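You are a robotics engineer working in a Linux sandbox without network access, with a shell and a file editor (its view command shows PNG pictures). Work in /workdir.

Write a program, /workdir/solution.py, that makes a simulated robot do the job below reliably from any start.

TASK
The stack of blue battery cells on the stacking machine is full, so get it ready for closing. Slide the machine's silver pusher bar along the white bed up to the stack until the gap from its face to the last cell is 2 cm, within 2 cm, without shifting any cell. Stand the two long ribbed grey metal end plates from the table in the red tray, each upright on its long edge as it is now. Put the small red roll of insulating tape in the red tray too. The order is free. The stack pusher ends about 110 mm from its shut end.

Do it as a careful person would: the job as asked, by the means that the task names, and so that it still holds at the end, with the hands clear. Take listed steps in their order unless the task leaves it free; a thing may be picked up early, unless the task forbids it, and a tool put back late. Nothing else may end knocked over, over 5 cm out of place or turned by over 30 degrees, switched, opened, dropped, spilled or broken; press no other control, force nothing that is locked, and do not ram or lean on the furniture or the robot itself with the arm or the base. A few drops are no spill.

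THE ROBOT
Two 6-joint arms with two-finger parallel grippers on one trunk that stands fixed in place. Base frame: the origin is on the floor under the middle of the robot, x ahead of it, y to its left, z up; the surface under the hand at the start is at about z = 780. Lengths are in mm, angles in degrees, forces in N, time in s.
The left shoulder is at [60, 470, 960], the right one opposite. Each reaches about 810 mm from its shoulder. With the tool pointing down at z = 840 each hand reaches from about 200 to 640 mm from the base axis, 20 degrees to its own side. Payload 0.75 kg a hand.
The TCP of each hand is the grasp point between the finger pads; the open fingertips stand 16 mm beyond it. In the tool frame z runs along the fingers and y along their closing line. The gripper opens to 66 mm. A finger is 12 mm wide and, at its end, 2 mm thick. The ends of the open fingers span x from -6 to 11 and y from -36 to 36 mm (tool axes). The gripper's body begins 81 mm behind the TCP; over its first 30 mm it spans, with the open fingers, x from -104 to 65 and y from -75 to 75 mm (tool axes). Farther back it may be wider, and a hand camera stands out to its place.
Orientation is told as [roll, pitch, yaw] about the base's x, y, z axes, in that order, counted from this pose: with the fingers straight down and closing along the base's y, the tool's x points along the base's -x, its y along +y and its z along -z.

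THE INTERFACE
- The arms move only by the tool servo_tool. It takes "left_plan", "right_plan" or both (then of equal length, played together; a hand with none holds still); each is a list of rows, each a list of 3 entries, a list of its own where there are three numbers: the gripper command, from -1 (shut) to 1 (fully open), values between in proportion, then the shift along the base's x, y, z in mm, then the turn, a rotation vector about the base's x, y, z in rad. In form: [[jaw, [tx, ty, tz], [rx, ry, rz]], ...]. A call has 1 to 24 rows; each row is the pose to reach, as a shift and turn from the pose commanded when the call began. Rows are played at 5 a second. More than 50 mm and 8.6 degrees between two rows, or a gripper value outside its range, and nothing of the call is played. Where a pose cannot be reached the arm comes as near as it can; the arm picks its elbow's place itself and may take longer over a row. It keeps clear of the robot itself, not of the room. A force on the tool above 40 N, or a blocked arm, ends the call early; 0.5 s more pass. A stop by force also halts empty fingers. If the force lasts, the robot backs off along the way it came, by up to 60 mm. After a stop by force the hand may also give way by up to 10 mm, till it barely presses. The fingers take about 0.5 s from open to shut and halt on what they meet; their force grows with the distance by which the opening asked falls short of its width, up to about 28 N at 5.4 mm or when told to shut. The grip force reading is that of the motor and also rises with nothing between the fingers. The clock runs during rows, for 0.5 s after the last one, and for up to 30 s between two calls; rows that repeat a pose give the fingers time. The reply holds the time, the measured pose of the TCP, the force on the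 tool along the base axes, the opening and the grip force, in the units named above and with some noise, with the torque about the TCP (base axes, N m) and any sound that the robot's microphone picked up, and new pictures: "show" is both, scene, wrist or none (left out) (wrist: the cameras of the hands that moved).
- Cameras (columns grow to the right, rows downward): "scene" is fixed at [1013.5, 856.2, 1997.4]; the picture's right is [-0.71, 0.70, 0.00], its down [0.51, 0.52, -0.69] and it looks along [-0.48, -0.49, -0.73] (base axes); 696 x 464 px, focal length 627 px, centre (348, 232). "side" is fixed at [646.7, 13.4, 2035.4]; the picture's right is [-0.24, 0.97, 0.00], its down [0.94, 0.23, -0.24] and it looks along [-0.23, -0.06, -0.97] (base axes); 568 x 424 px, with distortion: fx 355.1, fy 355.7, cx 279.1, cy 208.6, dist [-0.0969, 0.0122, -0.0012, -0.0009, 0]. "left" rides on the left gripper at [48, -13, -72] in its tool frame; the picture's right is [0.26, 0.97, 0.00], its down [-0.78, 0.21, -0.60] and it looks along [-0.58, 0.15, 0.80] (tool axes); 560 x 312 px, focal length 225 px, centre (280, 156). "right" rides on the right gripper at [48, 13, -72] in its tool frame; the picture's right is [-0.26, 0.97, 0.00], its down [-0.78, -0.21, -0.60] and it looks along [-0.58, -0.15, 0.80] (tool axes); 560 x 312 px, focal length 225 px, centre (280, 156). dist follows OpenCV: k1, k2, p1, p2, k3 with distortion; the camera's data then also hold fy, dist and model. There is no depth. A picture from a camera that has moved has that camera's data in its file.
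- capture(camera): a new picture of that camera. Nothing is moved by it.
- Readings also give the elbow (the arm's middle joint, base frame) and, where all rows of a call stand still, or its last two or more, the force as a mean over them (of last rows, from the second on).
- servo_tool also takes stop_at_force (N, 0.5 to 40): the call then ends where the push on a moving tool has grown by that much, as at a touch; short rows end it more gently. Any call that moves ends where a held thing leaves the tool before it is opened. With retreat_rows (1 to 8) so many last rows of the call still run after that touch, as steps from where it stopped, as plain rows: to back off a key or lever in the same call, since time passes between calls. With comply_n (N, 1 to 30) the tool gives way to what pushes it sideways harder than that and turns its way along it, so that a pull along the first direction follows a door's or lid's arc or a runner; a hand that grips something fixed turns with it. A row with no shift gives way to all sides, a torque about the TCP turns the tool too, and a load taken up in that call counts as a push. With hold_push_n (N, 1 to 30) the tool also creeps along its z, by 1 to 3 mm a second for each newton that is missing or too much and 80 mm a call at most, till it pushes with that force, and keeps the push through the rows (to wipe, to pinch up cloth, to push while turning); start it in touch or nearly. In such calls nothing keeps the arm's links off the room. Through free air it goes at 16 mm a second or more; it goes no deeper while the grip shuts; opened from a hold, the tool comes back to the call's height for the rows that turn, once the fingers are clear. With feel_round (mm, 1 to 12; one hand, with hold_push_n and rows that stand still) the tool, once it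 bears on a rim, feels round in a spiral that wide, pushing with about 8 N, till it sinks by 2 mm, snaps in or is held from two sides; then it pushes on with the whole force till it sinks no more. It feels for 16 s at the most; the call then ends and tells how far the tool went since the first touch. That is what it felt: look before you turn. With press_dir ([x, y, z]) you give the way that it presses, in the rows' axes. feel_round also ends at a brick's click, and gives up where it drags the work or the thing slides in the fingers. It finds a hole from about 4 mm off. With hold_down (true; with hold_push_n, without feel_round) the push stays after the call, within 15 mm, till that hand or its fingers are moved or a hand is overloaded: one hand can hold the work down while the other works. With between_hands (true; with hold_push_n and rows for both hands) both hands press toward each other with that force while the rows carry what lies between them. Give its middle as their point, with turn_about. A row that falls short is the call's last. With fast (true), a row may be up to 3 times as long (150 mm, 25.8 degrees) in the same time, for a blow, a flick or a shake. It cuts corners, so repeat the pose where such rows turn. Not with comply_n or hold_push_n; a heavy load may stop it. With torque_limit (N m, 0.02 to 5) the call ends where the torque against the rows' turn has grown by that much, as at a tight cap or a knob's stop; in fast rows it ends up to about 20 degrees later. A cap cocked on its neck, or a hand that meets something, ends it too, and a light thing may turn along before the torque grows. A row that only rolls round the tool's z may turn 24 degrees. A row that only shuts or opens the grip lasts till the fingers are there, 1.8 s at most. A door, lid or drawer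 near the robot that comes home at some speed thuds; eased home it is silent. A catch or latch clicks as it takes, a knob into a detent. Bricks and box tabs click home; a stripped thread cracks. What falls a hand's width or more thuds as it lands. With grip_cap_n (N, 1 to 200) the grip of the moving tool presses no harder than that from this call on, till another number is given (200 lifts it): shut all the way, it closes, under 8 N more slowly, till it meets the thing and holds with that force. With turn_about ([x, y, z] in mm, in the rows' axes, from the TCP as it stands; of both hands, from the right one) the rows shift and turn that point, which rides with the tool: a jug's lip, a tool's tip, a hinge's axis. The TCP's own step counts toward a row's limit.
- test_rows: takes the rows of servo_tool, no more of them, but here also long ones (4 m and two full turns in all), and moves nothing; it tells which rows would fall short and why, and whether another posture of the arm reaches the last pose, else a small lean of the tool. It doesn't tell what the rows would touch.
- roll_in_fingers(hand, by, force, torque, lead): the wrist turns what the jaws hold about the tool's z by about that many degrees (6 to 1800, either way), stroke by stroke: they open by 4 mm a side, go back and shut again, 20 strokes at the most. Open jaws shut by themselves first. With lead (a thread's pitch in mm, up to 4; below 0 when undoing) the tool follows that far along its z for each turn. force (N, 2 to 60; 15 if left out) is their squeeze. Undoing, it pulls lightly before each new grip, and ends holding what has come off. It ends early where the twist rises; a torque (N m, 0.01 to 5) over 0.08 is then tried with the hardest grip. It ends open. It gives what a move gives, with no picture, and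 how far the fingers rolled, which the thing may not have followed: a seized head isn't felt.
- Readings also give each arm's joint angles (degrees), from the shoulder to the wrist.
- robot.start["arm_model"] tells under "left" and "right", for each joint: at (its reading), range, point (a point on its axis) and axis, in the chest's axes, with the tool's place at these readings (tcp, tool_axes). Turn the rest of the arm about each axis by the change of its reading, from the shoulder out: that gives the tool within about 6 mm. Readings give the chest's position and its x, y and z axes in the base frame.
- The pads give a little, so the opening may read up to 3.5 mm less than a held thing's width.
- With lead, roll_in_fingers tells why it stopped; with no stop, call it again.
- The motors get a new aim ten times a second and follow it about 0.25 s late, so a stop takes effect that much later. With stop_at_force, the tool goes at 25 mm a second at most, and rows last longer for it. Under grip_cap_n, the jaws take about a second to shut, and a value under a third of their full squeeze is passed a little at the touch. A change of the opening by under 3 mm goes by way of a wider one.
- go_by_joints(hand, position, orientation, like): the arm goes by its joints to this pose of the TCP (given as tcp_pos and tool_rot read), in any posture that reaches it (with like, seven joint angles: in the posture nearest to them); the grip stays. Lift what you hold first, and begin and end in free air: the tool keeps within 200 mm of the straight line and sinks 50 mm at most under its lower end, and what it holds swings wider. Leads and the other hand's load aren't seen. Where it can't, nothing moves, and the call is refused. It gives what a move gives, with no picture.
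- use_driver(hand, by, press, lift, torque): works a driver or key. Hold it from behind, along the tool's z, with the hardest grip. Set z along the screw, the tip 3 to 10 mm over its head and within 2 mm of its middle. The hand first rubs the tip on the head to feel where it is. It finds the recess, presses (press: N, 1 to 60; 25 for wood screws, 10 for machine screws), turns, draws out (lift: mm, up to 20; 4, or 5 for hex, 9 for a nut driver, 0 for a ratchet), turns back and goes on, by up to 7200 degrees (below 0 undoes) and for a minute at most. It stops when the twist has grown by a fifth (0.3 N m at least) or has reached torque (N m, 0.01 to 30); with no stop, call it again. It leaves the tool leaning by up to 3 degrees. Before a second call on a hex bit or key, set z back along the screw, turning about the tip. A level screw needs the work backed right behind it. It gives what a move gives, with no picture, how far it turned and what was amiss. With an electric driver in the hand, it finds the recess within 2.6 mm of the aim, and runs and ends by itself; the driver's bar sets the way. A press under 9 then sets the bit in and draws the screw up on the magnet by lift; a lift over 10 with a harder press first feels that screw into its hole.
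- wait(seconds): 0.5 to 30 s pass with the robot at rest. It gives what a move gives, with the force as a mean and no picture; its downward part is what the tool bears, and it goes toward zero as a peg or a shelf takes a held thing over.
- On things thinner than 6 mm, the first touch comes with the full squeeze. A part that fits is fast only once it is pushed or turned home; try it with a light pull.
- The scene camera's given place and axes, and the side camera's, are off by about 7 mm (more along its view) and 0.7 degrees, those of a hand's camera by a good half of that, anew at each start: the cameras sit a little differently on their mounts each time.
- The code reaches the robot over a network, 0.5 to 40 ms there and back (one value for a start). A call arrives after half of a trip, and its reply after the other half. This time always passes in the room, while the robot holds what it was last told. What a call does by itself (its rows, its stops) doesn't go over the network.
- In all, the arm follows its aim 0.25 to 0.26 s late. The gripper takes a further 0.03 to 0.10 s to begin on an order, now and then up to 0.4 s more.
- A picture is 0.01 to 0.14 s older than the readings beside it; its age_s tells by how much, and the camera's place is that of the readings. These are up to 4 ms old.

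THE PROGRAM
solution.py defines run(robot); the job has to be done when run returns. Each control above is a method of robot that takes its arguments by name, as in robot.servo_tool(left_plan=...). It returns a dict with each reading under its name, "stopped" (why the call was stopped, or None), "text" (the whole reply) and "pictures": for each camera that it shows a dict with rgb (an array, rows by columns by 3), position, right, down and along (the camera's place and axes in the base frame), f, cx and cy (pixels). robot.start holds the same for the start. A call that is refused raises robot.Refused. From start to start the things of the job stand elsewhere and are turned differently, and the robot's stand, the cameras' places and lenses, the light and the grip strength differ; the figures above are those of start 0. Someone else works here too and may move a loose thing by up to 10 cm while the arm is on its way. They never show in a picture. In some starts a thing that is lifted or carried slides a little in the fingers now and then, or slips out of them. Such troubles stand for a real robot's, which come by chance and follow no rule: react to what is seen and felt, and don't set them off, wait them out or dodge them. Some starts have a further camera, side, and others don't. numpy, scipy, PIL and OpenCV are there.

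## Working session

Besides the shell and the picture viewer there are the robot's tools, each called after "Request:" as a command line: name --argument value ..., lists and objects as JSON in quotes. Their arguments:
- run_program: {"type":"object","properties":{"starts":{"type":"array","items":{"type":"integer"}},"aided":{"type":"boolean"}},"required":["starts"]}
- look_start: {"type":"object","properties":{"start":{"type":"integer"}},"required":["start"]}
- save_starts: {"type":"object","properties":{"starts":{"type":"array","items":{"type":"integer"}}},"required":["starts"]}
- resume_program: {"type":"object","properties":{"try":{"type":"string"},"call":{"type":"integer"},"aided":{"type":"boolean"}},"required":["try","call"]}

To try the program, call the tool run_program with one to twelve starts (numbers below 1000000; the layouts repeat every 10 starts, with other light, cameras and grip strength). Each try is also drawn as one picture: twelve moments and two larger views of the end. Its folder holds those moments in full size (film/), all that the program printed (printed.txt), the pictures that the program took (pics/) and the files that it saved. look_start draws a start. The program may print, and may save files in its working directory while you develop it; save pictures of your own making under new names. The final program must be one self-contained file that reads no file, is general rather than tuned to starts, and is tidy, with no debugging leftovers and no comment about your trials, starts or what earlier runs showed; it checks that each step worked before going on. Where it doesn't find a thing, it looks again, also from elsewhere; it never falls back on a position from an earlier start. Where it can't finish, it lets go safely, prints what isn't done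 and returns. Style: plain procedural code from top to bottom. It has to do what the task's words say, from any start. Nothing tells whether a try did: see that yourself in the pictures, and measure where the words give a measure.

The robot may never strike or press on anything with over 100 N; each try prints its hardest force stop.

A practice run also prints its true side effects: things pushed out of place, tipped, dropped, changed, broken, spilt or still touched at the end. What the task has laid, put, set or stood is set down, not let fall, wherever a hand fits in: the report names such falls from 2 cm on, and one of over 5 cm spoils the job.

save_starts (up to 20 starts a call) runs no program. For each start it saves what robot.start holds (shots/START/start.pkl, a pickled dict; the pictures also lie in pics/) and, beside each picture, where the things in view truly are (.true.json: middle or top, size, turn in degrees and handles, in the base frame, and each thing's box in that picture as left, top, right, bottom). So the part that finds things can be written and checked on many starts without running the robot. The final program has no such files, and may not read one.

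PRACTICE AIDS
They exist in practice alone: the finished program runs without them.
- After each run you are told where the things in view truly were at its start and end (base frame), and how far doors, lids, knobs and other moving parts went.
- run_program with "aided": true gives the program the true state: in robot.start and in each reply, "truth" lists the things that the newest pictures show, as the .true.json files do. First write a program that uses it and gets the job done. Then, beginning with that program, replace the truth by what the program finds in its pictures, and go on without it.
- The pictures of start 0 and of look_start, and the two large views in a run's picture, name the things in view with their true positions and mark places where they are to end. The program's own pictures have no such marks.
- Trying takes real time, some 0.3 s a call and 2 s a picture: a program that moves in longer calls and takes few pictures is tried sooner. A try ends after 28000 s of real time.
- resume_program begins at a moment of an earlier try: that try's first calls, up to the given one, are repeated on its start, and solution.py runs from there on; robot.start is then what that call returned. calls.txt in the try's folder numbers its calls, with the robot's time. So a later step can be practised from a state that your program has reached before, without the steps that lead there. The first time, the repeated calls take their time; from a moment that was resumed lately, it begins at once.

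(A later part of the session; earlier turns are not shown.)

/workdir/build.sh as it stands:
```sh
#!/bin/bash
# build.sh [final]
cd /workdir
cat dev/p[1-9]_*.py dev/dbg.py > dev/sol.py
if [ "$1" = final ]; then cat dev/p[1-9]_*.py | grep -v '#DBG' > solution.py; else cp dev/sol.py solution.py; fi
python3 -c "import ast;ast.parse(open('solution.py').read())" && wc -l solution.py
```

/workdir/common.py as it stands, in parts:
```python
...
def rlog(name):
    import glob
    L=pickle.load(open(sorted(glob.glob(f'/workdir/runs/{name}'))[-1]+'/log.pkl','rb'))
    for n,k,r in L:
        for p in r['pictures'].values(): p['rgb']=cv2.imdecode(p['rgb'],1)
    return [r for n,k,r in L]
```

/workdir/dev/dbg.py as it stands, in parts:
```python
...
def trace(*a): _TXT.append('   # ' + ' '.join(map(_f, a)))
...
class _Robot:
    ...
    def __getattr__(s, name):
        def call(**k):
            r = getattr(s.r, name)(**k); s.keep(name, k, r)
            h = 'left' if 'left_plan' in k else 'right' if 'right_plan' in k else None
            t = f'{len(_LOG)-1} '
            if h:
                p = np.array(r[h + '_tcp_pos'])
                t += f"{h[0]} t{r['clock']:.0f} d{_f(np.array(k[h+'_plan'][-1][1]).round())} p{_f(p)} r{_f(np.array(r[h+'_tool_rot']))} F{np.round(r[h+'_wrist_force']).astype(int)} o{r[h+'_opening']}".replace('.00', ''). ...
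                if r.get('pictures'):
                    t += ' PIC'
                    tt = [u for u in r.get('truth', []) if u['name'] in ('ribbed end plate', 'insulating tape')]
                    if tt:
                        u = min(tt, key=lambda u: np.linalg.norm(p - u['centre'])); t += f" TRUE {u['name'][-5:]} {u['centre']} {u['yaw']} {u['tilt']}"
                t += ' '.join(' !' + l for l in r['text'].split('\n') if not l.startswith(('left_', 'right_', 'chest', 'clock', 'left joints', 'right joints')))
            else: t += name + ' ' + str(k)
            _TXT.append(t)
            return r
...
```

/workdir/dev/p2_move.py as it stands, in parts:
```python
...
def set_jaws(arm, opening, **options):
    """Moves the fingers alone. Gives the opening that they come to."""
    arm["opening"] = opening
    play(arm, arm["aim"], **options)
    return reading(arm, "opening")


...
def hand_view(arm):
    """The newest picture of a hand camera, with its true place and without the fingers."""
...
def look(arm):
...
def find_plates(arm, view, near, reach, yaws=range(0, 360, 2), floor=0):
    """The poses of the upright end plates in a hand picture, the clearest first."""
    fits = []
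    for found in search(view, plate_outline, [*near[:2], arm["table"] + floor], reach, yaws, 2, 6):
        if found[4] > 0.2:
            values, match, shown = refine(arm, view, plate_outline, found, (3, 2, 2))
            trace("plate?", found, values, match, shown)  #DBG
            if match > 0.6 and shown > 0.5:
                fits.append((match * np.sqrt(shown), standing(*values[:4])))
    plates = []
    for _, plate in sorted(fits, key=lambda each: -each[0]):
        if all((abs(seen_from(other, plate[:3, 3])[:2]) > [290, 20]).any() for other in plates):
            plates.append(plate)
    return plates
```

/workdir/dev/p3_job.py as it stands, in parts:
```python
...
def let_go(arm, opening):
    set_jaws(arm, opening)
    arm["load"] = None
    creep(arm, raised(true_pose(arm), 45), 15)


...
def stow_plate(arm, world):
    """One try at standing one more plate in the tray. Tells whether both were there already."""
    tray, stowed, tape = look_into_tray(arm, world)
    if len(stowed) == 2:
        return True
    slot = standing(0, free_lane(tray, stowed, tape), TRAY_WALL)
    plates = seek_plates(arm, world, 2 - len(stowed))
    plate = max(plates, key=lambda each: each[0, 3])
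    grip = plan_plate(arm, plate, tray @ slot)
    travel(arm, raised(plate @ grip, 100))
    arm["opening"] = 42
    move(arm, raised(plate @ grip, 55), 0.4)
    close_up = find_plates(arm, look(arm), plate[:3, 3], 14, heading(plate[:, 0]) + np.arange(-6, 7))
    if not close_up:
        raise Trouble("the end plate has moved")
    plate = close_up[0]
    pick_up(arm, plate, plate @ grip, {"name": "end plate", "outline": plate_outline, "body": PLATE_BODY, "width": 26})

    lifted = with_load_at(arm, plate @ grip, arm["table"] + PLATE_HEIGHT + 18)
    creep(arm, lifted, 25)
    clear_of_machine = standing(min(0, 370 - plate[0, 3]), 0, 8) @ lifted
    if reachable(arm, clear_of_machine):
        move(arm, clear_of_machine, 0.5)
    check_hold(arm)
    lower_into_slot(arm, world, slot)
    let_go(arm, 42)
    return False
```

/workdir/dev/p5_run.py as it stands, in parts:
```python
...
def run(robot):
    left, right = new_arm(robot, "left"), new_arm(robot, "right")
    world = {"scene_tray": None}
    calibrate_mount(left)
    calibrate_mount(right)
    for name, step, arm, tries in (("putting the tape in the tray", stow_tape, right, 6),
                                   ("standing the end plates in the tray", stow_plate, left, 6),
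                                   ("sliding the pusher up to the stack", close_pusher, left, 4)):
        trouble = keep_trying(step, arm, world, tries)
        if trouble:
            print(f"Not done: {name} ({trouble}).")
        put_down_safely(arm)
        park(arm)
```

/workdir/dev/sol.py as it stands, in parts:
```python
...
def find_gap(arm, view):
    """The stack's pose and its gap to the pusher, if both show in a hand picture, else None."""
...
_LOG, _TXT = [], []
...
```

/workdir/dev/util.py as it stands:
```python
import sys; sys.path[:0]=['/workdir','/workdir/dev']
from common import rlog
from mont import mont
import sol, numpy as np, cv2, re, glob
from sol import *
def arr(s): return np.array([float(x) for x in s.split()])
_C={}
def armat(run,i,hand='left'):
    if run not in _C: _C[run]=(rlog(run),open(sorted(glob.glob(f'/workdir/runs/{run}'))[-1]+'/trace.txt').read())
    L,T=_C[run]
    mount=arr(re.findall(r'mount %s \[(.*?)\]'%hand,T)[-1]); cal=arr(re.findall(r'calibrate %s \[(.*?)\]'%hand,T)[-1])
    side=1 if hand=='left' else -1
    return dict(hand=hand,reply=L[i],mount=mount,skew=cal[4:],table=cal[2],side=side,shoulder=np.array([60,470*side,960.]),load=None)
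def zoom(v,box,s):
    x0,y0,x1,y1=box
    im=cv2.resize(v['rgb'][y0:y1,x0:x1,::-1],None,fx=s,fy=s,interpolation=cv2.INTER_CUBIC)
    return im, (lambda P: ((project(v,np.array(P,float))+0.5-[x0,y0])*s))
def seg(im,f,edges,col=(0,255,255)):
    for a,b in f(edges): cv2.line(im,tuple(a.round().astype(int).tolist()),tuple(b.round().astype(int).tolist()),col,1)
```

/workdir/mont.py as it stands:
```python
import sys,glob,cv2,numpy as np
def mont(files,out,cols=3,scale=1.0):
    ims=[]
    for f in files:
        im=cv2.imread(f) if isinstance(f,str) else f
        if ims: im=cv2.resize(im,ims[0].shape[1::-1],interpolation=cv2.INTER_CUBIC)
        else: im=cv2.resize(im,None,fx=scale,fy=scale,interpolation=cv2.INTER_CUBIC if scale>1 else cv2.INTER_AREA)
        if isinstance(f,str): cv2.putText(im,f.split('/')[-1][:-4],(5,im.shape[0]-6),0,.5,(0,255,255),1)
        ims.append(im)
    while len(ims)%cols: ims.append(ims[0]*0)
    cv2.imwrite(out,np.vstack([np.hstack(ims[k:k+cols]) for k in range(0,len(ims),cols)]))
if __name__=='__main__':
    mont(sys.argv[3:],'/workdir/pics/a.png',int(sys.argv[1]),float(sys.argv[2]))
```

```bash
cd /workdir && for s in 1 3; do grep -B12 Traceback runs/005_start$s/trace.txt | cut -c1-190; done; grep -h -E "# (lean|foot|tray|TROUBLE|calibrate)" runs/005_start*/trace.txt; cat > dev/t11.py <<'E'
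from util import *
ims=[]
for run in ('005_start1','005_start3'):
    L=rlog(run); i=[i for i,r in enumerate(L) if 'left' in r['pictures']][-1]
    ims.append(L[i]['pictures']['left']['rgb'][:,100:460,::-1])
mont(ims,'/workdir/pics/a.png',2,2)
E
python3 dev/t11.py
```

```text
117 l t111 d[-5 6 19.0] p[330.1 80.5 899.5] r[-8.6 2.5 -91.2] F[ 0 -1 -8] o41.3
118 l t112 d[-35 55 145.0] p[300 129.8 1048.4] r[-4.7 20.7 -91.8] F[ 2 -1 -7] o65.6
119 l t113 d[0 0 0] p[299.8 130.2 1050.1] r[-4.6 20.9 -91.8] F[ 2 -2 -8] o65.6 PIC TRUE plate [332.0, 72.0, 820.0] -1.0 0
   # plate? [329.1 79.9 788.4 -90.7 0.91] [331.5 78.4 785.0 -91.1 -0.33 -0.43 0.00] 0.98 1.00
   # plate? [305.1 85.9 788.4 89.3 0.64] [305.5 85.7 790.3 88.8 0.14 0.06 0.00] 0.61 1.00
   # plate? [303.1 69.9 788.4 89.3 0.62] [305.2 83.0 791.0 88.9 0.12 0.09 -0.00] 0.60 1.00
   # plate? [329.1 29.9 788.4 -90.7 0.62] [330.0 26.0 785.9 -91.2 -0.55 -0.26 0.00] 0.64 1.00
   # plate? [305.1 101.9 788.4 89.3 0.59] [305.9 108.7 789.9 88.9 0.01 0.06 0.00] 0.54 0.99
   # plate? [303.1 47.9 788.4 89.3 0.58] [304.8 49.0 789.9 88.8 0.28 0.06 -0.00] 0.56 1.00
   # tray [343.1 77.7 784.4] 89.34 [343.1 74.4 784.5 90.1 -0.83 -0.67 -0.00] 0.93 0.91
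   # tape [393.1 -26.1 788.4 0.00 0.98] [392.7 -25.4 788.3 0.00 -0.06 -0.01 -0.00] 1.00 1.00
120 l t117 d[-11 300 33.0] p[291 429.8 1099.0] r[-0.70 2.9 -0.40] F[12 -3  8] o65.6
Traceback (most recent call last):
121 l t122 d[-1 3 3.0] p[389.1 92.3 905.2] r[3.3 -0.10 15.0] F[-3  3 -6] o41.7
122 l t124 d[-87 -46 132.0] p[307.7 43.3 1037.5] r[1.4 6.4 15.5] F[-3  6 -8] o65.8
123 l t124 d[0 0 0] p[307.7 43.3 1038.7] r[1.3 6.4 15.5] F[-5  6 -8] o65.8 PIC TRUE plate [389.0, 98.0, 820.0] -82.0 0
   # plate? [358.0 147.4 787.7 8.6 0.63] [359.2 148.0 787.4 8.1 0.30 0.08 0.00] 0.58 1.00
   # plate? [342.0 145.4 787.7 8.6 0.61] [341.6 146.1 787.0 8.3 0.38 0.02 0.00] 0.57 1.00
   # plate? [378.0 81.4 787.7 188.6 0.60] [387.5 86.5 781.5 188.5 0.90 -1.8 0.00] 0.96 1.00
   # plate? [328.0 143.4 787.7 8.6 0.60] [325.3 143.3 787.2 8.2 0.29 0.02 -0.00] 0.61 0.95
   # plate? [372.0 149.4 787.7 8.6 0.59] [377.6 151.1 786.8 8.2 0.36 -0.07 0.00] 0.57 1.00
   # plate? [314.0 141.4 787.7 8.6 0.58] [315.6 141.7 787.1 8.3 0.26 -0.08 0.00] 0.61 0.92
   # tray [387.5 79.5 783.7] 8.64 [384.9 82.0 781.1 8.7 1.4 -0.74 -0.00] 0.86 0.74
   # tape [292.0 5.4 787.7 0.00 0.96] [292.5 5.1 785.1 -0.85 -0.22 0.04 0.00] 1.00 1.00
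124 l t127 d[-14 386 46.0] p[293.3 429.3 1100.2] r[-0.10 -3 7.0] F[11 -3  4] o65.8
Traceback (most recent call last):
```

View /workdir/pics/a.png

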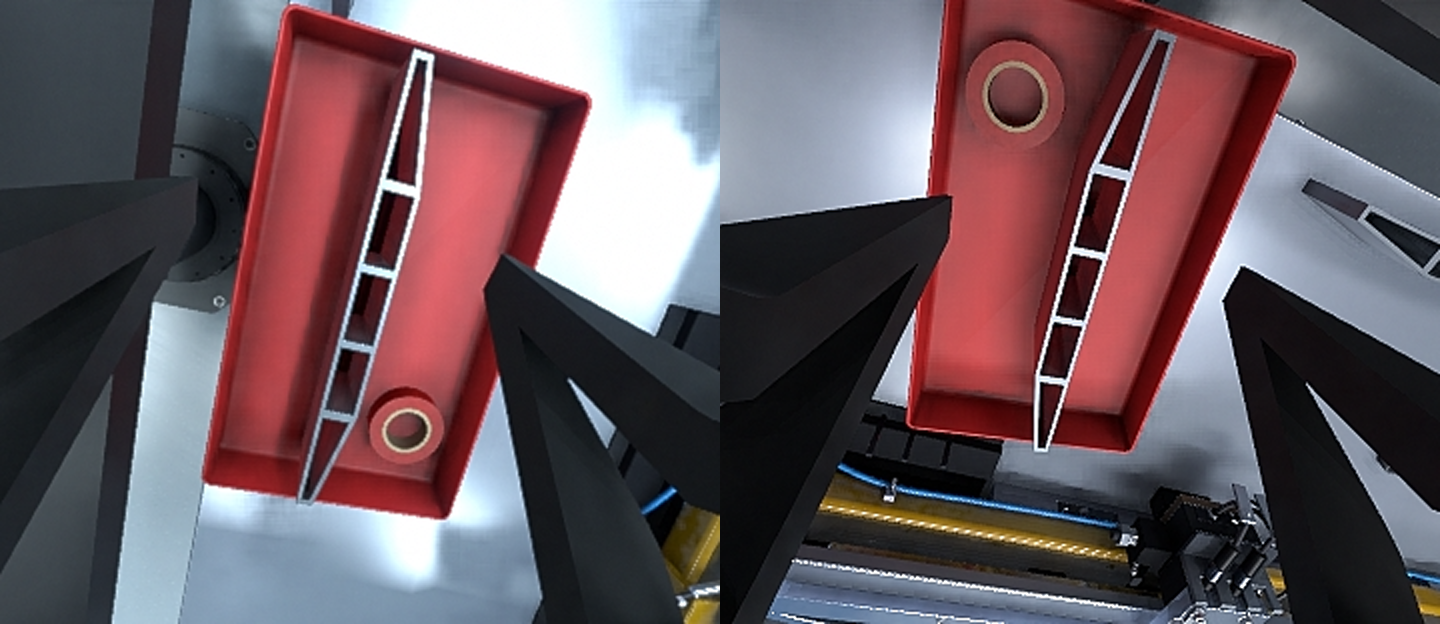

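```bash
cd /workdir && for s in 3 4; do awk '/plate way/{f=1} f' runs/005_start$s/trace.txt | grep -v "plate?" | awk '/held at/{print} /PIC/{print} /# hold/{print} /foot/{print; exit}' | cut -c1-150 | sed 's/d\[0 0 0\] //; s/PIC TRUE plate//' | paste -sd' ' | sed -E 's/ ([0-9]+ l t)/\n\1/g; s/    #//g'; done; grep -A7 "# foot" runs/005_start4/trace.txt | head -9 | cut -c1-120;  grep -B8 "# foot" runs/005_start4/trace.txt | head -6 | cut -c1-120
```

```text
75 l t78 p[444.4 370 898.3] r[1.9 -2.4 -43.9] F[ 0 -1  6] o42.1  [441.0, 383.0, 816.0] -140.0 0
83 l t85 p[441.6 377.4 836.9] r[2.2 -2.2 -42.6] F[2 1 7] o25.9  [440.0, 382.0, 816.0] -140.0 1 hold [-0.07 0.83 0.18 -0.42 -0.92 -0.02] 0.91 1 held at [440.6 379.4 817.7] 130.63 1.09
88 l t90 p[440.8 377.5 853.0] r[0.40 0.30 -42.5] F[  2  -1 -15] o25.9  [438.0, 382.0, 827.0] -139.0 1 hold [0.33 -0.04 5.0 -0.19 -1.7 -0.31] 0.93 1 held at [438.7 379.6 828.9] 130.99 0.79
97 l t99 p[369.8 379.4 937.8] r[0.70 -0.30 -42.5] F[16 -4 -4] o25.7  [368.0, 385.0, 907.0] -139.0 1 hold [0.18 0.26 4.8 -0.09 0.24 -0.10] 0.85 1 held at [367.7 381.8 908.8] 131.10 0.46
100 l t104 p[387.6 92.8 940.6] r[-1 -1.2 15.2] F[-12  16  -8] o25.7  [388.0, 100.0, 910.0] -82.0 3 hold [-0.13 -0.51 0.08 0.50 -0.12 0.13] 0.85 1 held at [384.5 92.2 911.6] -171.31 0.33
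105 l t108 p[388.8 89.7 913.2] r[-0.60 -1.1 15.1] F[ 2 -2  2] o25.7  [389.0, 97.0, 883.0] -82.0 3 hold [-0.28 -0.04 0.27 0.53 -0.21 -0.02] 0.86 1 held at [386.0 89.1 883.9] -171.38 0.20
110 l t112 p[388.1 90.6 880.2] r[-0.20 -1.1 15.1] F[0 2 1] o25.7  [388.0, 98.0, 850.0] -82.0 3 hold [0.48 -0.18 -0.41 0.37 0.20 0.01] 0.86 1 held at [384.8 89.7 851.3] -171.39 0.26
114 l t116 p[389.8 89.5 851.3] r[-0.40 -1.2 15.1] F[ 1 -2  2] o25.7  [389.0, 97.0, 821.0] -82.0 2 hold [-0.04 0.21 -0.30 -0.22 1.6 0.09] 0.90 1 held at [385.7 88.7 822.8] -171.48 1.68 foot -5.27
73 l t72 p[374.5 387.5 895.0] r[1.1 0.70 -84.6] F[ 3 -2  6] o41.9  [383.0, 394.0, 816.0] 5.0 0
81 l t79 p[381.4 390.7 833.8] r[1 0.70 -85.3] F[ 5 -2 12] o25.9  [382.0, 394.0, 816.0] 5.0 1 hold [0.04 0.36 -1.8 0.64 -0.20 0.03] 0.95 1 held at [381.6 393.3 815.0] -86.76 0.67
86 l t83 p[382.7 391 850.0] r[-1.8 1.8 -85.3] F[ -1   0 -14] o25.7  [382.0, 394.0, 832.0] 5.0 2 hold [0.01 -0.69 -0.35 0.12 -0.52 -0.25] 0.92 1 held at [381.3 393.7 831.7] -86.53 3.58
92 l t89 p[368.2 393.7 926.5] r[-1.4 1.6 -85.3] F[17 -3 -5] o25.9  [367.0, 397.0, 905.0] 5.0 1 hold [0.04 -0.52 3.6 0.23 0.02 -0.33] 0.88 1 held at [366.1 396.4 904.6] -86.19 3.39
95 l t95 p[404.5 126.4 931.9] r[2.3 -0.60 -7.1] F[-16  17  -8] o25.9  [398.0, 124.0, 899.0] 84.0 2 hold [0.64 0.03 10.4 0.42 0.02 -0.27] 0.88 3 held at [400.7 126.4 899.6] -7.71 0.67
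103 l t101 p[408.1 122.5 912.5] r[3 -0.70 -7.1] F[-2  0 -5] o25.9  [402.0, 121.0, 880.0] 84.0 3 hold [0.19 0.24 -0.35 0.36 0.10 0.01] 0.88 1 held at [404.2 123.0 880.5] -7.71 0.72
107 l t105 p[408.8 122.5 881.3] r[2.7 -1.1 -7.2] F[ 2 -2  1] o25.9  [403.0, 120.0, 849.0] 84.0 3 hold [-0.19 -0.46 0.04 0.18 0.02 -0.01] 0.88 1 held at [405.2 122.2 849.2] -7.79 0.35
112 l t109 p[408.8 122.1 853.1] r[2.8 -1.4 -7.2] F[ 3 -2  7] o25.6  [402.0, 120.0, 820.0] 84.0 2 hold [-0.39 0.25 0.48 0.20 2.4 0.08] 0.95 1 held at [404.5 122.1 820.7] -7.81 2.40 foot -8.28
   # foot -8.28
113 l t111 d[0 0 0] p[408.9 122 853.1] r[2.8 -1.4 -7.2] F[-2  3  0] o41.5
114 l t112 d[0 0 15.0] p[406.3 124.1 856.1] r[3.6 -0.40 -7.2] F[-8  9 -5] o41.5
115 l t113 d[3 -2 27.0] p[407.1 123.3 872.2] r[4.5 0.40 -7.0] F[ 0  1 -8] o41.5
116 l t115 d[2 -1 26.0] p[410.3 119.8 898.3] r[4.5 0.50 -7.1] F[-2  1 -8] o41.5
117 l t115 d[-1 2 -0] p[410.8 119.5 902.4] r[4.2 0.20 -7.1] F[ 14 -15  -1] o41.5
118 l t116 d[-2 2 -4.0] p[408.7 121.6 898.7] r[4.2 0.10 -7.2] F[ 18 -18  -1] o41.5
119 capture {'camera': 'scene'}
--
   # lean -0.28 -0.06 [-0.43 10.4 30.5]
108 l t106 d[0 -1 -9.0] p[410.1 121.5 873.2] r[2.9 -1.2 -7.2] F[ 1 -1  2] o25.9
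109 l t107 d[-1 0 -11.0] p[408.9 122.5 862.3] r[2.8 -1.3 -7.2] F[ 4 -2  2] o25.9
110 l t108 d[-0 -1 -9.0] p[409.1 122.4 854.4] r[2.7 -1.4 -7.2] F[ 4 -4  3] o25.9
111 l t108 d[-0 -1 -2.0] p[408.8 122.1 853.2] r[2.8 -1.4 -7.2] F[ 3 -2  6] o25.6
112 l t109 d[0 0 0] p[408.8 122.1 853.1] r[2.8 -1.4 -7.2] F[ 3 -2  7] o25.6 PIC TRUE plate [402.0, 120.0, 820.0] 84.0 2
```

```bash
cd /workdir && python3 - <<'E'
p='dev/p2_move.py'; s=open(p).read()
s=s.replace("reach, yaws, 2, 6):","reach, yaws, 2, 14):").replace("if match > 0.6 and shown > 0.5:\n                fits","if match > 0.76 and shown > 0.5:\n                fits")
s=s.replace('''            trace("plate?", found, values, match, shown)  #DBG''','''            if match > 0.62: trace("plate?", found, values, match, shown)  #DBG''')
open(p,'w').write(s)
p='dev/p3_job.py'; s=open(p).read()
s=s.replace("    let_go(arm, 42)\n","    let_go(arm, 42)\n    set_jaws(arm, 66); look(arm); trace('closeview')  #DBG\n")
open(p,'w').write(s)
p='dev/p5_run.py'; s=open(p).read()
s=s.replace('{"scene_tray": None}','{"scene_tray": None, "gap_at": []}')
open(p,'w').write(s)
p='dev/dbg.py'; s=open(p).read()
s=s.replace('''                t += ' '.join(' !' ''','''                    t += ''.join(f" PUSH {u['now']}" for u in r.get('truth', []) if u['name'] == 'stack pusher' and p[0] > 440 and p[2] > 950)
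                t += ' '.join(' !' ''')
open(p,'w').write(s)
E
./build.sh; grep -B14 -A3 "tape has moved" runs/005_start1/trace.txt | cut -c1-170
```

```text
972 solution.py
   # scene tape [346.0 -158.0 780.0 0.00 0.79]
   # scene tape [348.0 -158.0 780.0 0.00 0.96]
7 r t7 d[39 -162 -48.0] p[285.3 -171.3 972.1] r[2.6 21.2 51.6] F[11 14  1] o65.9
8 r t8 d[0 0 0] p[285.5 -172.4 971.9] r[2.6 21.3 51.5] F[12 15  1] o65.9 PIC TRUE  tape [364.0, -160.0, 789.0] -127.0 0
   # tape [364.0 -158.0 784.1 0.00 0.98] [366.2 -158.1 782.2 0.10 0.10 -0.39 0.00] 1.00 1.00
9 capture {'camera': 'scene'}
   # watch [324.9 66.1 779.5 89.3 0.91] [329.9 71.1 779.5 89.3 0.91]
   # tape way 1 0 36.43
10 r t9 d[95 0 -90.0] p[382.5 -171.7 895.7] r[2.6 -0.30 48.8] F[2 1 6] o65.9
11 r t10 d[0 0 -35.0] p[382.6 -172.9 859.9] r[2.5 -0.40 48.8] F[1 2 5] o33.9
12 r t11 d[0 0 0] p[382.8 -172.8 859.1] r[2.5 -0.40 48.8] F[1 1 5] o33.9 PIC TRUE  tape [424.0, -236.0, 789.0] -131.0 0
   # tape [350.2 -142.1 784.1 0.00 0.09] [350.2 -142.1 784.1 0.00 0.00 0.00 0.00] 0.00 0.83
   # tape [364.2 -144.1 784.1 0.00 0.04] [364.2 -144.1 784.1 0.00 0.00 0.00 0.00] 0.00 0.75
   # tape [350.2 -174.1 784.1 0.00 0.00] [350.2 -174.1 784.1 0.00 0.00 0.00 0.00] 0.00 0.67
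   # TROUBLE stow_tape the tape has moved
13 capture {'camera': 'scene'}
   # watch [329.9 71.1 779.5 89.3 0.94] [329.9 71.1 779.5 89.3 0.94]
14 capture {'camera': 'scene'}
```

Request:
run_program --starts '[1,5]' --aided true

```text
start 1: the program ran to its end; ended at 257 s after 239 calls; force stops 1, the hardest at 40 N; side effects: none; picture: runs/006_start1/film.png
truly, at the start (base frame, mm): stack pusher middle [788.0, 301.0, 899.0], slid to -150.0 (shut 90.0, open -500.0); ribbed end plate middle [283.0, 400.0, 816.0], turned 0.0 degrees; reject tray middle [345.0, 70.0, 805.0], turned -90.0 degrees; ribbed end plate middle [353.0, 400.0, 816.0], turned 0.0 degrees; insulating tape middle [364.0, -160.0, 789.0], turned -127.0 degrees; stack press button middle [560.0, -485.0, 832.0], slid to -0.0 (shut 0.0, open 5.0); pusher back button middle [560.0, -430.0, 832.0], slid to -0.0 (shut 0.0, open 5.0); busbar middle [425.0, 563.0, 787.0], turned -87.0 degrees; cell call button middle [560.0, -540.0, 832.0], slid to -0.0 (shut 0.0, open 5.0); busbar middle [473.0, 563.0, 787.0], turned -91.0 degrees; clamp switch middle [560.0, -608.0, 838.0], turned to -45.0 degrees (shut -45.0, open 45.0)
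truly, at the end (base frame, mm): stack pusher middle [788.0, 184.0, 899.0], slid to -32.5 (shut 90.0, open -500.0); ribbed end plate middle [276.0, 73.0, 820.0], turned -1.0 degrees; reject tray middle [345.0, 70.0, 805.0], turned -90.0 degrees; ribbed end plate middle [333.0, 72.0, 820.0], turned -1.0 degrees; insulating tape middle [399.0, 16.0, 793.0], turned -179.0 degrees; busbar middle [425.0, 563.0, 787.0], turned -87.0 degrees; pusher back button middle [560.0, -430.0, 832.0], slid to -0.0 (shut 0.0, open 5.0); stack press button middle [560.0, -485.0, 832.0], slid to -0.0 (shut 0.0, open 5.0); busbar middle [473.0, 563.0, 787.0], turned -91.0 degrees; busbar middle [425.0, 619.0, 787.0], turned -93.0 degrees; cell call button middle [560.0, -540.0, 832.0], slid to -0.0 (shut 0.0, open 5.0); busbar tray middle [450.0, 620.0, 790.0], turned -90.0 degrees; busbar middle [473.0, 619.0, 787.0], turned -94.0 degrees; clamp switch middle [560.0, -608.0, 838.0], turned to -45.0 degrees (shut -45.0, open 45.0); busbar middle [425.0, 675.0, 787.0], turned -94.0 degrees; busbar middle [473.0, 675.0, 787.0], turned -89.0 degrees
truly, parts that move: stack pusher slides from 90 (shut) to -500 (open) mm: -150 at the start, -150 to -32.5 on the way, -32.5 at the end; stack press button slides from 0 (shut) to 5 (open) mm: -0 at the start, -0 to -0 on the way, -0 at the end; pusher back button slides from 0 (shut) to 5 (open) mm: -0 at the start, -0 to -0 on the way, -0 at the end; cell call button slides from 0 (shut) to 5 (open) mm: -0 at the start, -0 to -0 on the way, -0 at the end; clamp switch turns from -45 (shut) to 45 (open) degrees: -45 at the start, -45 to -45 on the way, -45 at the end; hold-down clamp slides from 0 (shut) to 10 (open) mm: -0 at the start, -0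 to -0 on the way, -0 at the end
Not done: sliding the pusher up to the stack (the left arm was stopped: out of reach).

start 5: the program ran to its end; ended at 274 s after 252 calls; force stops 0; side effects: none; picture: runs/006_start5/film.png
truly, at the start (base frame, mm): stack pusher middle [788.0, 351.0, 899.0], slid to -150.0 (shut 90.0, open -500.0); ribbed end plate middle [283.0, 450.0, 816.0], turned 0.0 degrees; reject tray middle [417.0, 54.0, 805.0], turned -5.0 degrees; ribbed end plate middle [353.0, 450.0, 816.0], turned 0.0 degrees; insulating tape middle [331.0, -140.0, 789.0], turned -1.0 degrees; busbar middle [425.0, 613.0, 787.0], turned -87.0 degrees; busbar middle [473.0, 613.0, 787.0], turned -91.0 degrees; cell call button middle [560.0, -490.0, 832.0], slid to -0.0 (shut 0.0, open 5.0); stack press button middle [560.0, -435.0, 832.0], slid to -0.0 (shut 0.0, open 5.0); main switch middle [325.0, -757.0, 852.0], turned to 0.0 degrees (shut -90.0, open 0.0); busbar middle [425.0, 669.0, 787.0], turned -93.0 degrees; clamp switch middle [560.0, -558.0, 838.0], turned to -45.0 degrees (shut -45.0, open 45.0); busbar tray middle [450.0, 670.0, 790.0], turned -90.0 degrees; busbar middle [473.0, 669.0, 787.0], turned -94.0 degrees; pusher back button middle [560.0, -380.0, 832.0], slid to -0.0 (shut 0.0, open 5.0)
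truly, at the end (base frame, mm): stack pusher middle [788.0, 227.0, 899.0], slid to -25.8 (shut 90.0, open -500.0); ribbed end plate middle [419.0, 119.0, 820.0], turned 87.0 degrees; reject tray middle [417.0, 54.0, 805.0], turned -5.0 degrees; ribbed end plate middle [413.0, 63.0, 820.0], turned 87.0 degrees; insulating tape middle [361.0, 8.0, 793.0], turned 24.0 degrees; stack press button middle [560.0, -435.0, 832.0], slid to -0.0 (shut 0.0, open 5.0); pusher back button middle [560.0, -380.0, 832.0], slid to -0.0 (shut 0.0, open 5.0); cell call button middle [560.0, -490.0, 832.0], slid to -0.0 (shut 0.0, open 5.0); busbar middle [425.0, 613.0, 787.0], turned -87.0 degrees; clamp switch middle [560.0, -558.0, 838.0], turned to -45.0 degrees (shut -45.0, open 45.0); main switch middle [325.0, -757.0, 852.0], turned to 0.0 degrees (shut -90.0, open 0.0); busbar middle [473.0, 613.0, 787.0], turned -91.0 degrees; busbar middle [425.0, 669.0, 787.0], turned -93.0 degrees; busbar tray middle [450.0, 670.0, 790.0], turned -90.0 degrees; busbar middle [473.0, 669.0, 787.0], turned -94.0 degrees
truly, parts that move: stack pusher slides from 90 (shut) to -500 (open) mm: -150 at the start, -150.1 to -25.8 on the way, -25.8 at the end; cell call button slides from 0 (shut) to 5 (open) mm: -0 at the start, -0 to -0 on the way, -0 at the end; stack press button slides from 0 (shut) to 5 (open) mm: -0 at the start, -0 to -0 on the way, -0 at the end; main switch turns from -90 (shut) to 0 (open) degrees: 0 at the start, 0 to 0 on the way, 0 at the end; clamp switch turns from -45 (shut) to 45 (open) degrees: -45 at the start, -45 to -45 on the way, -45 at the end; pusher back button slides from 0 (shut) to 5 (open) mm: -0 at the start, -0 to -0 on the way, -0 at the end;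 middle cupboard right door turns from 0 (shut) to 110 (open) degrees: 0 at the start, 0 to 0 on the way, 0 at the end; middle cupboard left door turns from 0 (shut) to 110 (open) degrees: 0 at the start, 0 to 0 on the way, 0 at the end
```

```bash
cd /workdir && grep -A60 -m1 "# stack" runs/006_start1/trace.txt | cut -c1-150 | sed 's/TRUE plate[^P]*//' ; echo; grep -A60 -m1 "# stack" runs/006_start5/trace.txt | cut -c1-130 | sed 's/TRUE plate[^P]*//' | awk 'NR<3||NR>14'
```

```text
   # stack [-20.0 -162.0 6.0] 0.79 [932.4 86.0 879.2 -0.02 0.20 0.58 0.14] 0.66 0.87
   # pusher [0.77 144.6 -0.41] 0.99 0.81 1.00
182 l t180 d[172 75 -70.0] p[687.4 309.3 1018.8] r[-0.30 -41.7 0] F[-22   7  -5] o65.7
183 l t181 d[5 0 -16.0] p[695.2 309.2 1008.4] r[-0.40 -42.6 0.10] F[-3  0  5] o65.7
184 l t182 d[-3 0 -21.0] p[694.9 309.7 989.7] r[-0.50 -42.8 0.10] F[ 3 -1  7] o65.7
185 l t183 d[-2 -0 -19.0] p[691.8 311 969.2] r[-0.40 -42.7 0.30] F[ 5 -1  6] o65.7
186 l t184 d[1 -1 -14.0] p[692.4 310.6 957.0] r[-0.50 -42.8 0.40] F[2 0 6] o65.7
187 l t184 d[0 -1 -2.0] p[692.2 310.7 954.6] r[-0.50 -42.8 0.40] F[ 3 -2  6] o65.7
188 l t189 d[0 0 0] p[692.5 316.7 950.3] r[-0.60 -42.4 1.2] F[3 0 5] o5.1
189 l t191 d[0 0 0] p[692.6 316.7 950.2] r[-1 -42.4 1.9] F[2 0 1] o11.1
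190 l t192 d[-4 -14 0] p[690.1 313.6 950.0] r[0 -42.4 2.1] F[-18  13  -1] o11.8
191 l t193 d[-6 -25 0] p[690.3 309.4 950.1] r[1.3 -42.4 2.7] F[-20  21   0] o13.0
192 l t194 d[-10 -20 0] p[683.8 291.7 950.1] r[1.5 -42.6 2.8] F[-2 18 -1] o12.5
193 l t196 d[-8 -14 0] p[677.4 275 949.7] r[1.4 -42.8 2.9] F[13 11  4] o12.8
194 l t196 d[-5 -14 0] p[670.4 261.9 949.1] r[1.6 -42.5 2.7] F[-13  22  -1] o12.8
195 l t197 d[-3 -14 1.0] p[668 248.3 949.4] r[1.8 -42.3 2.7] F[-16  26  -2] o12.8
196 l t198 d[-5 -14 1.0] p[663.8 235.2 950.1] r[1.9 -42.3 2.6] F[-16  26  -2] o12.8
197 l t199 d[-5 -14 0] p[660.3 220.4 950.8] r[1.9 -42.4 2.7] F[-16  26  -2] o12.8
198 l t200 d[-4 -14 -1.0] p[656.3 206.8 950.9] r[1.9 -42.6 2.7] F[-14  27  -2] o12.6
199 l t201 d[0 0 -1.0] p[655.4 204.1 951.3] r[1.9 -42.6 2.6] F[-18  27  -2] o12.6
200 l t202 d[0 0 -1.0] p[655.6 202.8 951.1] r[1.8 -42.6 2.5] F[-19  27  -2] o12.6
201 l t202 d[0 0 -1.0] p[655.6 202.5 951.1] r[1.8 -42.6 2.5] F[-16  25   0] o12.6
202 l t203 d[0 0 -1.0] p[655.6 202.2 950.9] r[1.8 -42.7 2.5] F[-14  23   2] o12.6
203 l t204 d[0 0 0] p[643.8 175.9 948.3] r[0 -42.2 1.8] F[-19  16  -2] o66.0
204 l t205 d[1 12 76.0] p[644.2 175.4 1001.4] r[1.5 -40.6 0.50] F[-6  4 -7] o66.0
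205 l t207 d[-244 -88 67.0] p[405.7 84.8 1074.6] r[0.70 -16 -14.9] F[ 2 -1 -8] o66.0
206 l t208 d[0 0 0] p[404.6 84.6 1074.9] r[0.60 -15.9 -14.9] F[ 2 -2 -8] o66.0 PIC 
   # stack [0.00 -3.0 -9.0] 0.88 [936.9 79.2 879.1 0.03 -0.35 -0.37 -0.15] 0.83 1.00
   # pusher [0.65 41.2 0.93] 0.85 0.66 1.00
207 l t212 d[297 111 -70.0] p[694.6 200.3 1025.8] r[-0.60 -42.6 0.20] F[-9  4  0] o66.0
208 l t213 d[2 -1 -18.0] p[699.6 197.6 977.9] r[0.90 -40.6 -0.80] F[ 28 -15   2] o66.0
209 l t214 d[-3 2 8.0] p[697.3 199 982.3] r[1 -40.5 -0.80] F[ 30 -16   2] o66.0
210 l t215 d[-0 0 -18.0] p[694.9 200.1 962.8] r[1.2 -40.1 -1.0] F[ 35 -19   3] o66.0
211 l t216 d[2 -1 -18.0] p[694.7 200.5 962.2] r[1.4 -40 -1.0] F[-20  11  -5] o66.0 !stops so far: 1, the hardest at 40 N  !stopped in row 1 (left hand
   # TROUBLE close_pusher the left hand was stopped: stopped in row 1 (left hand): the force on the tool passed its limit at 40 N (the readings are fr
212 l t218 d[-295 -112 133.0] p[407 82.5 1087.2] r[0.30 -17 -14.9] F[ 1 -1 -8] o66.0 !stops so far: 1, the hardest at 40 N
213 l t219 d[0 0 0] p[405.8 82.2 1090.2] r[0.20 -17.1 -14.8] F[ 0  2 -9] o66.0 PIC 
   # stack [0.00 0.00 -9.0] 0.83 [936.3 77.6 879.1 0.10 -0.67 -0.29 -0.72] 0.75 1.00
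   # pusher [0.01 38.7 -4.6] 0.84 0.38 1.00
214 l t222 d[120 147 0] p[522 230.2 1091.3] r[-1 -16.7 -14.4] F[-2  2 -6] o66.0 !stops so far: 1, the hardest at 40 N
215 l t222 d[0 0 0] p[522.4 230.7 1091.6] r[-1.1 -16.7 -14.4] F[-4  1 -8] o66.0 PIC PUSH -37.7 !stops so far: 1
   # stack [-20.0 -156.0 6.0] 0.77 [929.4 91.9 879.2 -0.07 0.39 0.95 0.57] 0.74 0.89
   # pusher [-0.31 34.0 -0.49] 0.96 0.94 1.00
216 l t225 d[170 -30 -70.0] p[692 201.5 1028.4] r[-0.70 -42.1 0.30] F[-7  4 -1] o66.0 !stops so far: 1, the hardest at 40 N
217 l t226 d[-2 4 -18.0] p[688.4 205.2 984.6] r[0.70 -40.5 -0.80] F[ 24 -14   0] o66.0 !stops so far: 1, the hardest at 40 N
218 l t227 d[1 -0 7.0] p[690.2 205.9 996.9] r[0.40 -41.2 -0.50] F[-4  2 -8] o66.0 !stops so far: 1, the hardest at 40 N
219 l t228 d[-1 -1 -23.0] p[689.4 206.1 972.7] r[0.40 -41 -0.40] F[ 33 -19   3] o66.0 !stops so far: 1, the hardest at 40 N
220 l t229 d[0 -1 -17.0] p[688.9 206.4 957.1] r[0.20 -41.2 -0.20] F[ 31 -15   1] o66.0 !stops so far: 1, the hardest at 40 N
221 l t230 d[1 -1 -2.0] p[688.9 206.4 957.2] r[0.20 -41.2 -0.20] F[14 -7 -2] o66.0 !stops so far: 1, the hardest at 40 N
222 l t230 d[1 -1 -2.0] p[689.9 206.1 957.9] r[0 -41.5 0] F[ 20 -11   1] o66.0 !stops so far: 1, the hardest at 40 N
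223 l t231 d[-0 -1 -3.0] p[690.1 205.7 958.1] r[-0.10 -41.7 0.10] F[ 25 -13   3] o66.0 !stops so far: 1, the hardest at 40 N
224 l t232 d[-1 -1 -3.0] p[688.9 205.1 952.7] r[0 -41.6 0] F[ 26 -13   3] o66.0 !stops so far: 1, the hardest at 40 N
225 l t237 d[0 0 0] p[688.5 204.9 953.1] r[-0.50 -41.7 0.80] F[ 22 -11   2] o5.0 !stops so far: 1, the hardest at 40 N
226 l t239 d[0 0 0] p[688.7 205.2 953.3] r[-0.60 -41.9 1.3] F[ 6 -3  2] o11.0 !stops so far: 1, the hardest at 40 N
227 l t240 d[-13 -6 0] p[678.4 202 945.4] r[0.30 -40.8 1.0] F[ 31 -16   0] o11.1 !stops so far: 1, the hardest at 40 N
228 l t241 d[-15 -8 8.0] p[669.5 201.9 950.1] r[0.90 -40.8 1.3] F[ 31 -12  -2] o11.7 !stops so far: 1, the hardest at 40 N
229 l t242 d[-19 -14 3.0] p[656 201.9 954.8] r[1.8 -41 1.8] F[30 -6 -2] o12.3 !stops so far: 1, the hardest at 40 N
230 l t243 d[-3 -12 -2.0] p[652.9 200.3 956.0] r[2.6 -41 2.0] F[-3 19 -9] o12.6 !stops so far: 1, the hardest at 40 N
231 l t244 d[0 0 -3.0] p[652.5 199.8 956.3] r[2.5 -41 2.2] F[12  8 -4] o12.6 !stops so far: 1, the hardest at 40 N
232 l t244 d[0 0 -3.0] p[652.3 198.5 956.6] r[2.2 -41.1 2.4] F[17  4 -1] o12.8 !stops so far: 1, the hardest at 40 N
233 l t245 d[0 0 -3.0] p[652.5 196.8 956.6] r[2.1 -41.5 2.2] F[22  0  3] o12.8 !stops so far: 1, the hardest at 40 N

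   # stack [20.0 -120.0 -36.0] 0.82 [925.3 141.2 876.1 -0.12 -0.01 -0.00 0.97] 0.80 0.91
   # pusher [0.10 138.2 -1.5] 0.97 0.72 1.00
196 l t200 d[-4 -13 1.0] p[658.1 287.2 947.2] r[6.7 -46.4 -2.3] F[-12  23  -1] o12.8
197 l t201 d[-5 -13 0] p[654.8 273.7 947.8] r[6.6 -46.3 -2.4] F[-12  23  -1] o12.8
198 l t202 d[-6 -13 -0] p[651.3 260.1 948.4] r[6.8 -46.4 -2.5] F[-12  23  -2] o12.8
199 l t203 d[-6 -13 -1.0] p[644.6 245.9 948.1] r[6.8 -46.5 -2.5] F[-10  23   0] o12.8
200 l t204 d[0 0 -1.0] p[644.3 244.6 948.2] r[6.7 -46.6 -2.4] F[-8 21  1] o12.8
201 l t205 d[1 0 -1.0] p[644.5 243.4 948.3] r[6.6 -46.6 -2.5] F[-14  24  -1] o12.8
202 l t205 d[0 0 -1.0] p[644.5 243 948.3] r[6.6 -46.6 -2.5] F[-12  23   2] o12.8
203 l t206 d[0 0 -1.0] p[644.5 242.1 948.1] r[6.7 -46.7 -2.5] F[-10  22   4] o12.8
204 l t207 d[0 0 0] p[635.2 215.6 945.6] r[5.1 -46.7 -3.8] F[-14  10   3] o66.1
205 l t208 d[-1 6 79.0] p[634 215.6 995.2] r[7.1 -44.5 -5.2] F[ 0  1 -8] o65.5
206 l t210 d[-175 -72 69.0] p[464 140.4 1071.5] r[4.7 -19.1 -16.3] F[ 1  0 -8] o65.5
207 l t211 d[0 0 0] p[463.2 140.6 1072.6] r[4.6 -19 -16.3] F[ 1  0 -8] o65.5 PIC PUSH -39.
   # stack [20.0 -18.0 -27.0] 0.87 [941.4 120.6 876.0 0.05 0.11 -1.3 -0.34] 0.82 1.00
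   # pusher [0.02 43.1 -2.9] 0.87 0.57 1.00
208 l t213 d[80 92 0] p[536.6 233.5 1091.3] r[3.4 -20.6 -16.1] F[-18  12 -10] o65.5
209 l t214 d[0 0 0] p[537 233.8 1091.7] r[3.4 -20.6 -16.1] F[-18  10 -11] o65.5 PIC PUSH -
   # stack [20.0 -120.0 -36.0] 0.84 [926.2 141.7 876.1 -0.14 -0.03 -0.11 1.1] 0.82 0.91
   # pusher [0.22 32.8 -1.6] 0.96 0.89 1.00
210 l t217 d[146 19 -73.0] p[682.8 251.8 1018.8] r[4.5 -46.4 -3.7] F[ 1 -1  3] o65.5
211 l t218 d[4 2 -17.0] p[687.4 253.6 1007.6] r[4.1 -47.1 -3.5] F[ 4 -2  7] o65.5
212 l t219 d[-1 0 -22.0] p[686.9 254.5 985.0] r[4.1 -47.1 -3.4] F[ 4 -2  6] o65.5
213 l t220 d[-0 -0 -16.0] p[685.9 255.6 969.2] r[4.3 -47 -3.2] F[ 4 -2  6] o65.5
214 l t222 d[1 -2 -17.0] p[686.5 255.4 952.2] r[4.3 -47 -3.2] F[ 2 -1  5] o65.5
215 l t222 d[-0 -1 -0] p[686.3 255.3 949.5] r[4.4 -46.8 -3.3] F[-2  1  5] o65.5
216 l t223 d[0 -1 3.0] p[685.6 253.8 948.8] r[4.6 -46.6 -3.5] F[-19  10  -1] o65.5
217 l t224 d[1 0 3.0] p[686.4 253.3 951.9] r[4.6 -46.5 -3.5] F[-21  10  -1] o65.5
218 l t229 d[0 0 0] p[685.5 245.8 952.9] r[4.6 -46.7 -4.3] F[-8  2  2] o4.9
219 l t230 d[0 0 0] p[687 248.8 952.9] r[4.3 -46.8 -3.8] F[ 6 -4  5] o11.4
220 l t231 d[-13 -5 0] p[677.5 248.7 938.2] r[5.4 -45.9 -4.5] F[ 23 -11   2] o11.3
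221 l t232 d[-16 -10 15.0] p[662.7 242.8 941.2] r[6.1 -44.7 -4.7] F[24 -9 -4] o11.1
222 l t233 d[-14 -10 7.0] p[652.4 242.6 947.5] r[6.8 -44.6 -4.5] F[26 -6 -6] o11.8
223 l t234 d[-3 -9 0] p[650 242.3 948.6] r[7.6 -44.5 -4.4] F[14  5 -7] o12.2
224 l t235 d[-1 -9 0] p[648.9 241.5 951.0] r[7.7 -44.4 -3.7] F[-11  21  -9] o12.8
225 l t236 d[0 -1 0] p[648.8 241.4 951.4] r[7.8 -44.4 -3.6] F[-12  22 -10] o12.8
226 l t236 d[0 0 0] p[648.9 240 953.4] r[7.6 -44.5 -3.6] F[-17  22  -8] o12.8
227 l t237 d[0 0 0] p[641.5 213.6 957.5] r[6.1 -45.3 -4.7] F[-2  4 -4] o65.8
228 l t238 d[-2 5 60.0] p[641.7 212.4 1006.6] r[7.9 -43.3 -5.9] F[ 1  0 -9] o65.7
229 l t240 d[-161 -70 58.0] p[481.8 141.9 1070.7] r[5 -18.9 -16.5] F[ 1  0 -8] o65.7
230 l t241 d[0 0 0] p[480.8 141.7 1071.4] r[5 -18.7 -16.6] F[ 1  0 -9] o65.7 PIC PUSH -37.
   # stack [20.0 -21.0 -27.0] 0.86 [946.2 135.7 876.0 -0.19 0.27 -1.5 1.6] 0.80 1.00
   # pusher [0.48 38.8 1.1] 0.91 0.94 1.00
231 l t244 d[227 111 -73.0] p[699.5 251.2 1015.3] r[4.3 -46.1 -3.7] F[-26  11  -5] o65.7
232 l t245 d[7 3 -16.0] p[708.5 255.1 1000.6] r[4.4 -46.1 -3.4] F[-24  10  -4] o65.7
233 l t246 d[-2 -1 -17.0] p[709.7 255.1 988.6] r[4.1 -46.8 -3.0] F[ 5 -2  6] o65.7
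234 l t247 d[-3 -1 -21.0] p[707.1 256.5 966.2] r[4.2 -46.6 -3.0] F[ 8 -2  5] o65.7
235 l t248 d[-0 -2 -14.0] p[706.6 254.9 956.1] r[4 -46.9 -2.8] F[ 5 -2  6] o65.7
236 l t249 d[0 -1 -4.0] p[706.5 253.7 951.8] r[4 -47 -2.9] F[ 5 -1  6] o65.7
```

```bash
cd /workdir && cat > dev/t12.py <<'E'
from util import *
ims=[]
for run,i in (('006_start1',215),('006_start5',209),('006_start1',213),('006_start5',207)):
    a=armat(run,i); v=hand_view(a); F=[]
    sol.dbg_fit=lambda *x:F.append(x)
    find_gap(a,v); print(*sol._TXT); sol._TXT.clear()
    b=(130,0,380,240); im,f=zoom(v,b,3.5)
    for _,found,m,sh in F:
        for p,k,s in zip(found,m,sh):
            if s: cv2.circle(im,tuple(((p+0.5-b[:2])*3.5).astype(int).tolist()),2,(0,255,255) if k else (0,0,255),-1)
    ims.append(im)
mont(ims,'/workdir/pics/a.png',2,0.9)
E
python3 dev/t12.py
```

```text
   # stack [-20.0 -156.0 6.0] 0.77 [926.1 82.7 879.4 0.04 0.43 1.00 -0.36] 0.64 0.89    # pusher [0.19 39.3 -0.07] 0.97 0.87 1.00
   # stack [20.0 -120.0 -36.0] 0.84 [924.8 143.2 876.2 -0.15 0.14 -0.04 1.2] 0.80 0.91    # pusher [0.21 32.3 -1.7] 0.95 0.87 1.00
   # stack [0.00 0.00 -9.0] 0.82 [935.8 76.9 879.1 0.10 -0.62 -0.31 -0.77] 0.71 1.00    # pusher [0.73 38.6 1.6] 0.83 0.72 1.00
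   # stack [20.0 -18.0 -27.0] 0.88 [941.8 120.4 876.0 0.05 0.05 -1.4 -0.34] 0.82 1.00    # pusher [-0.20 43.2 -4.6] 0.87 0.51 1.00
```

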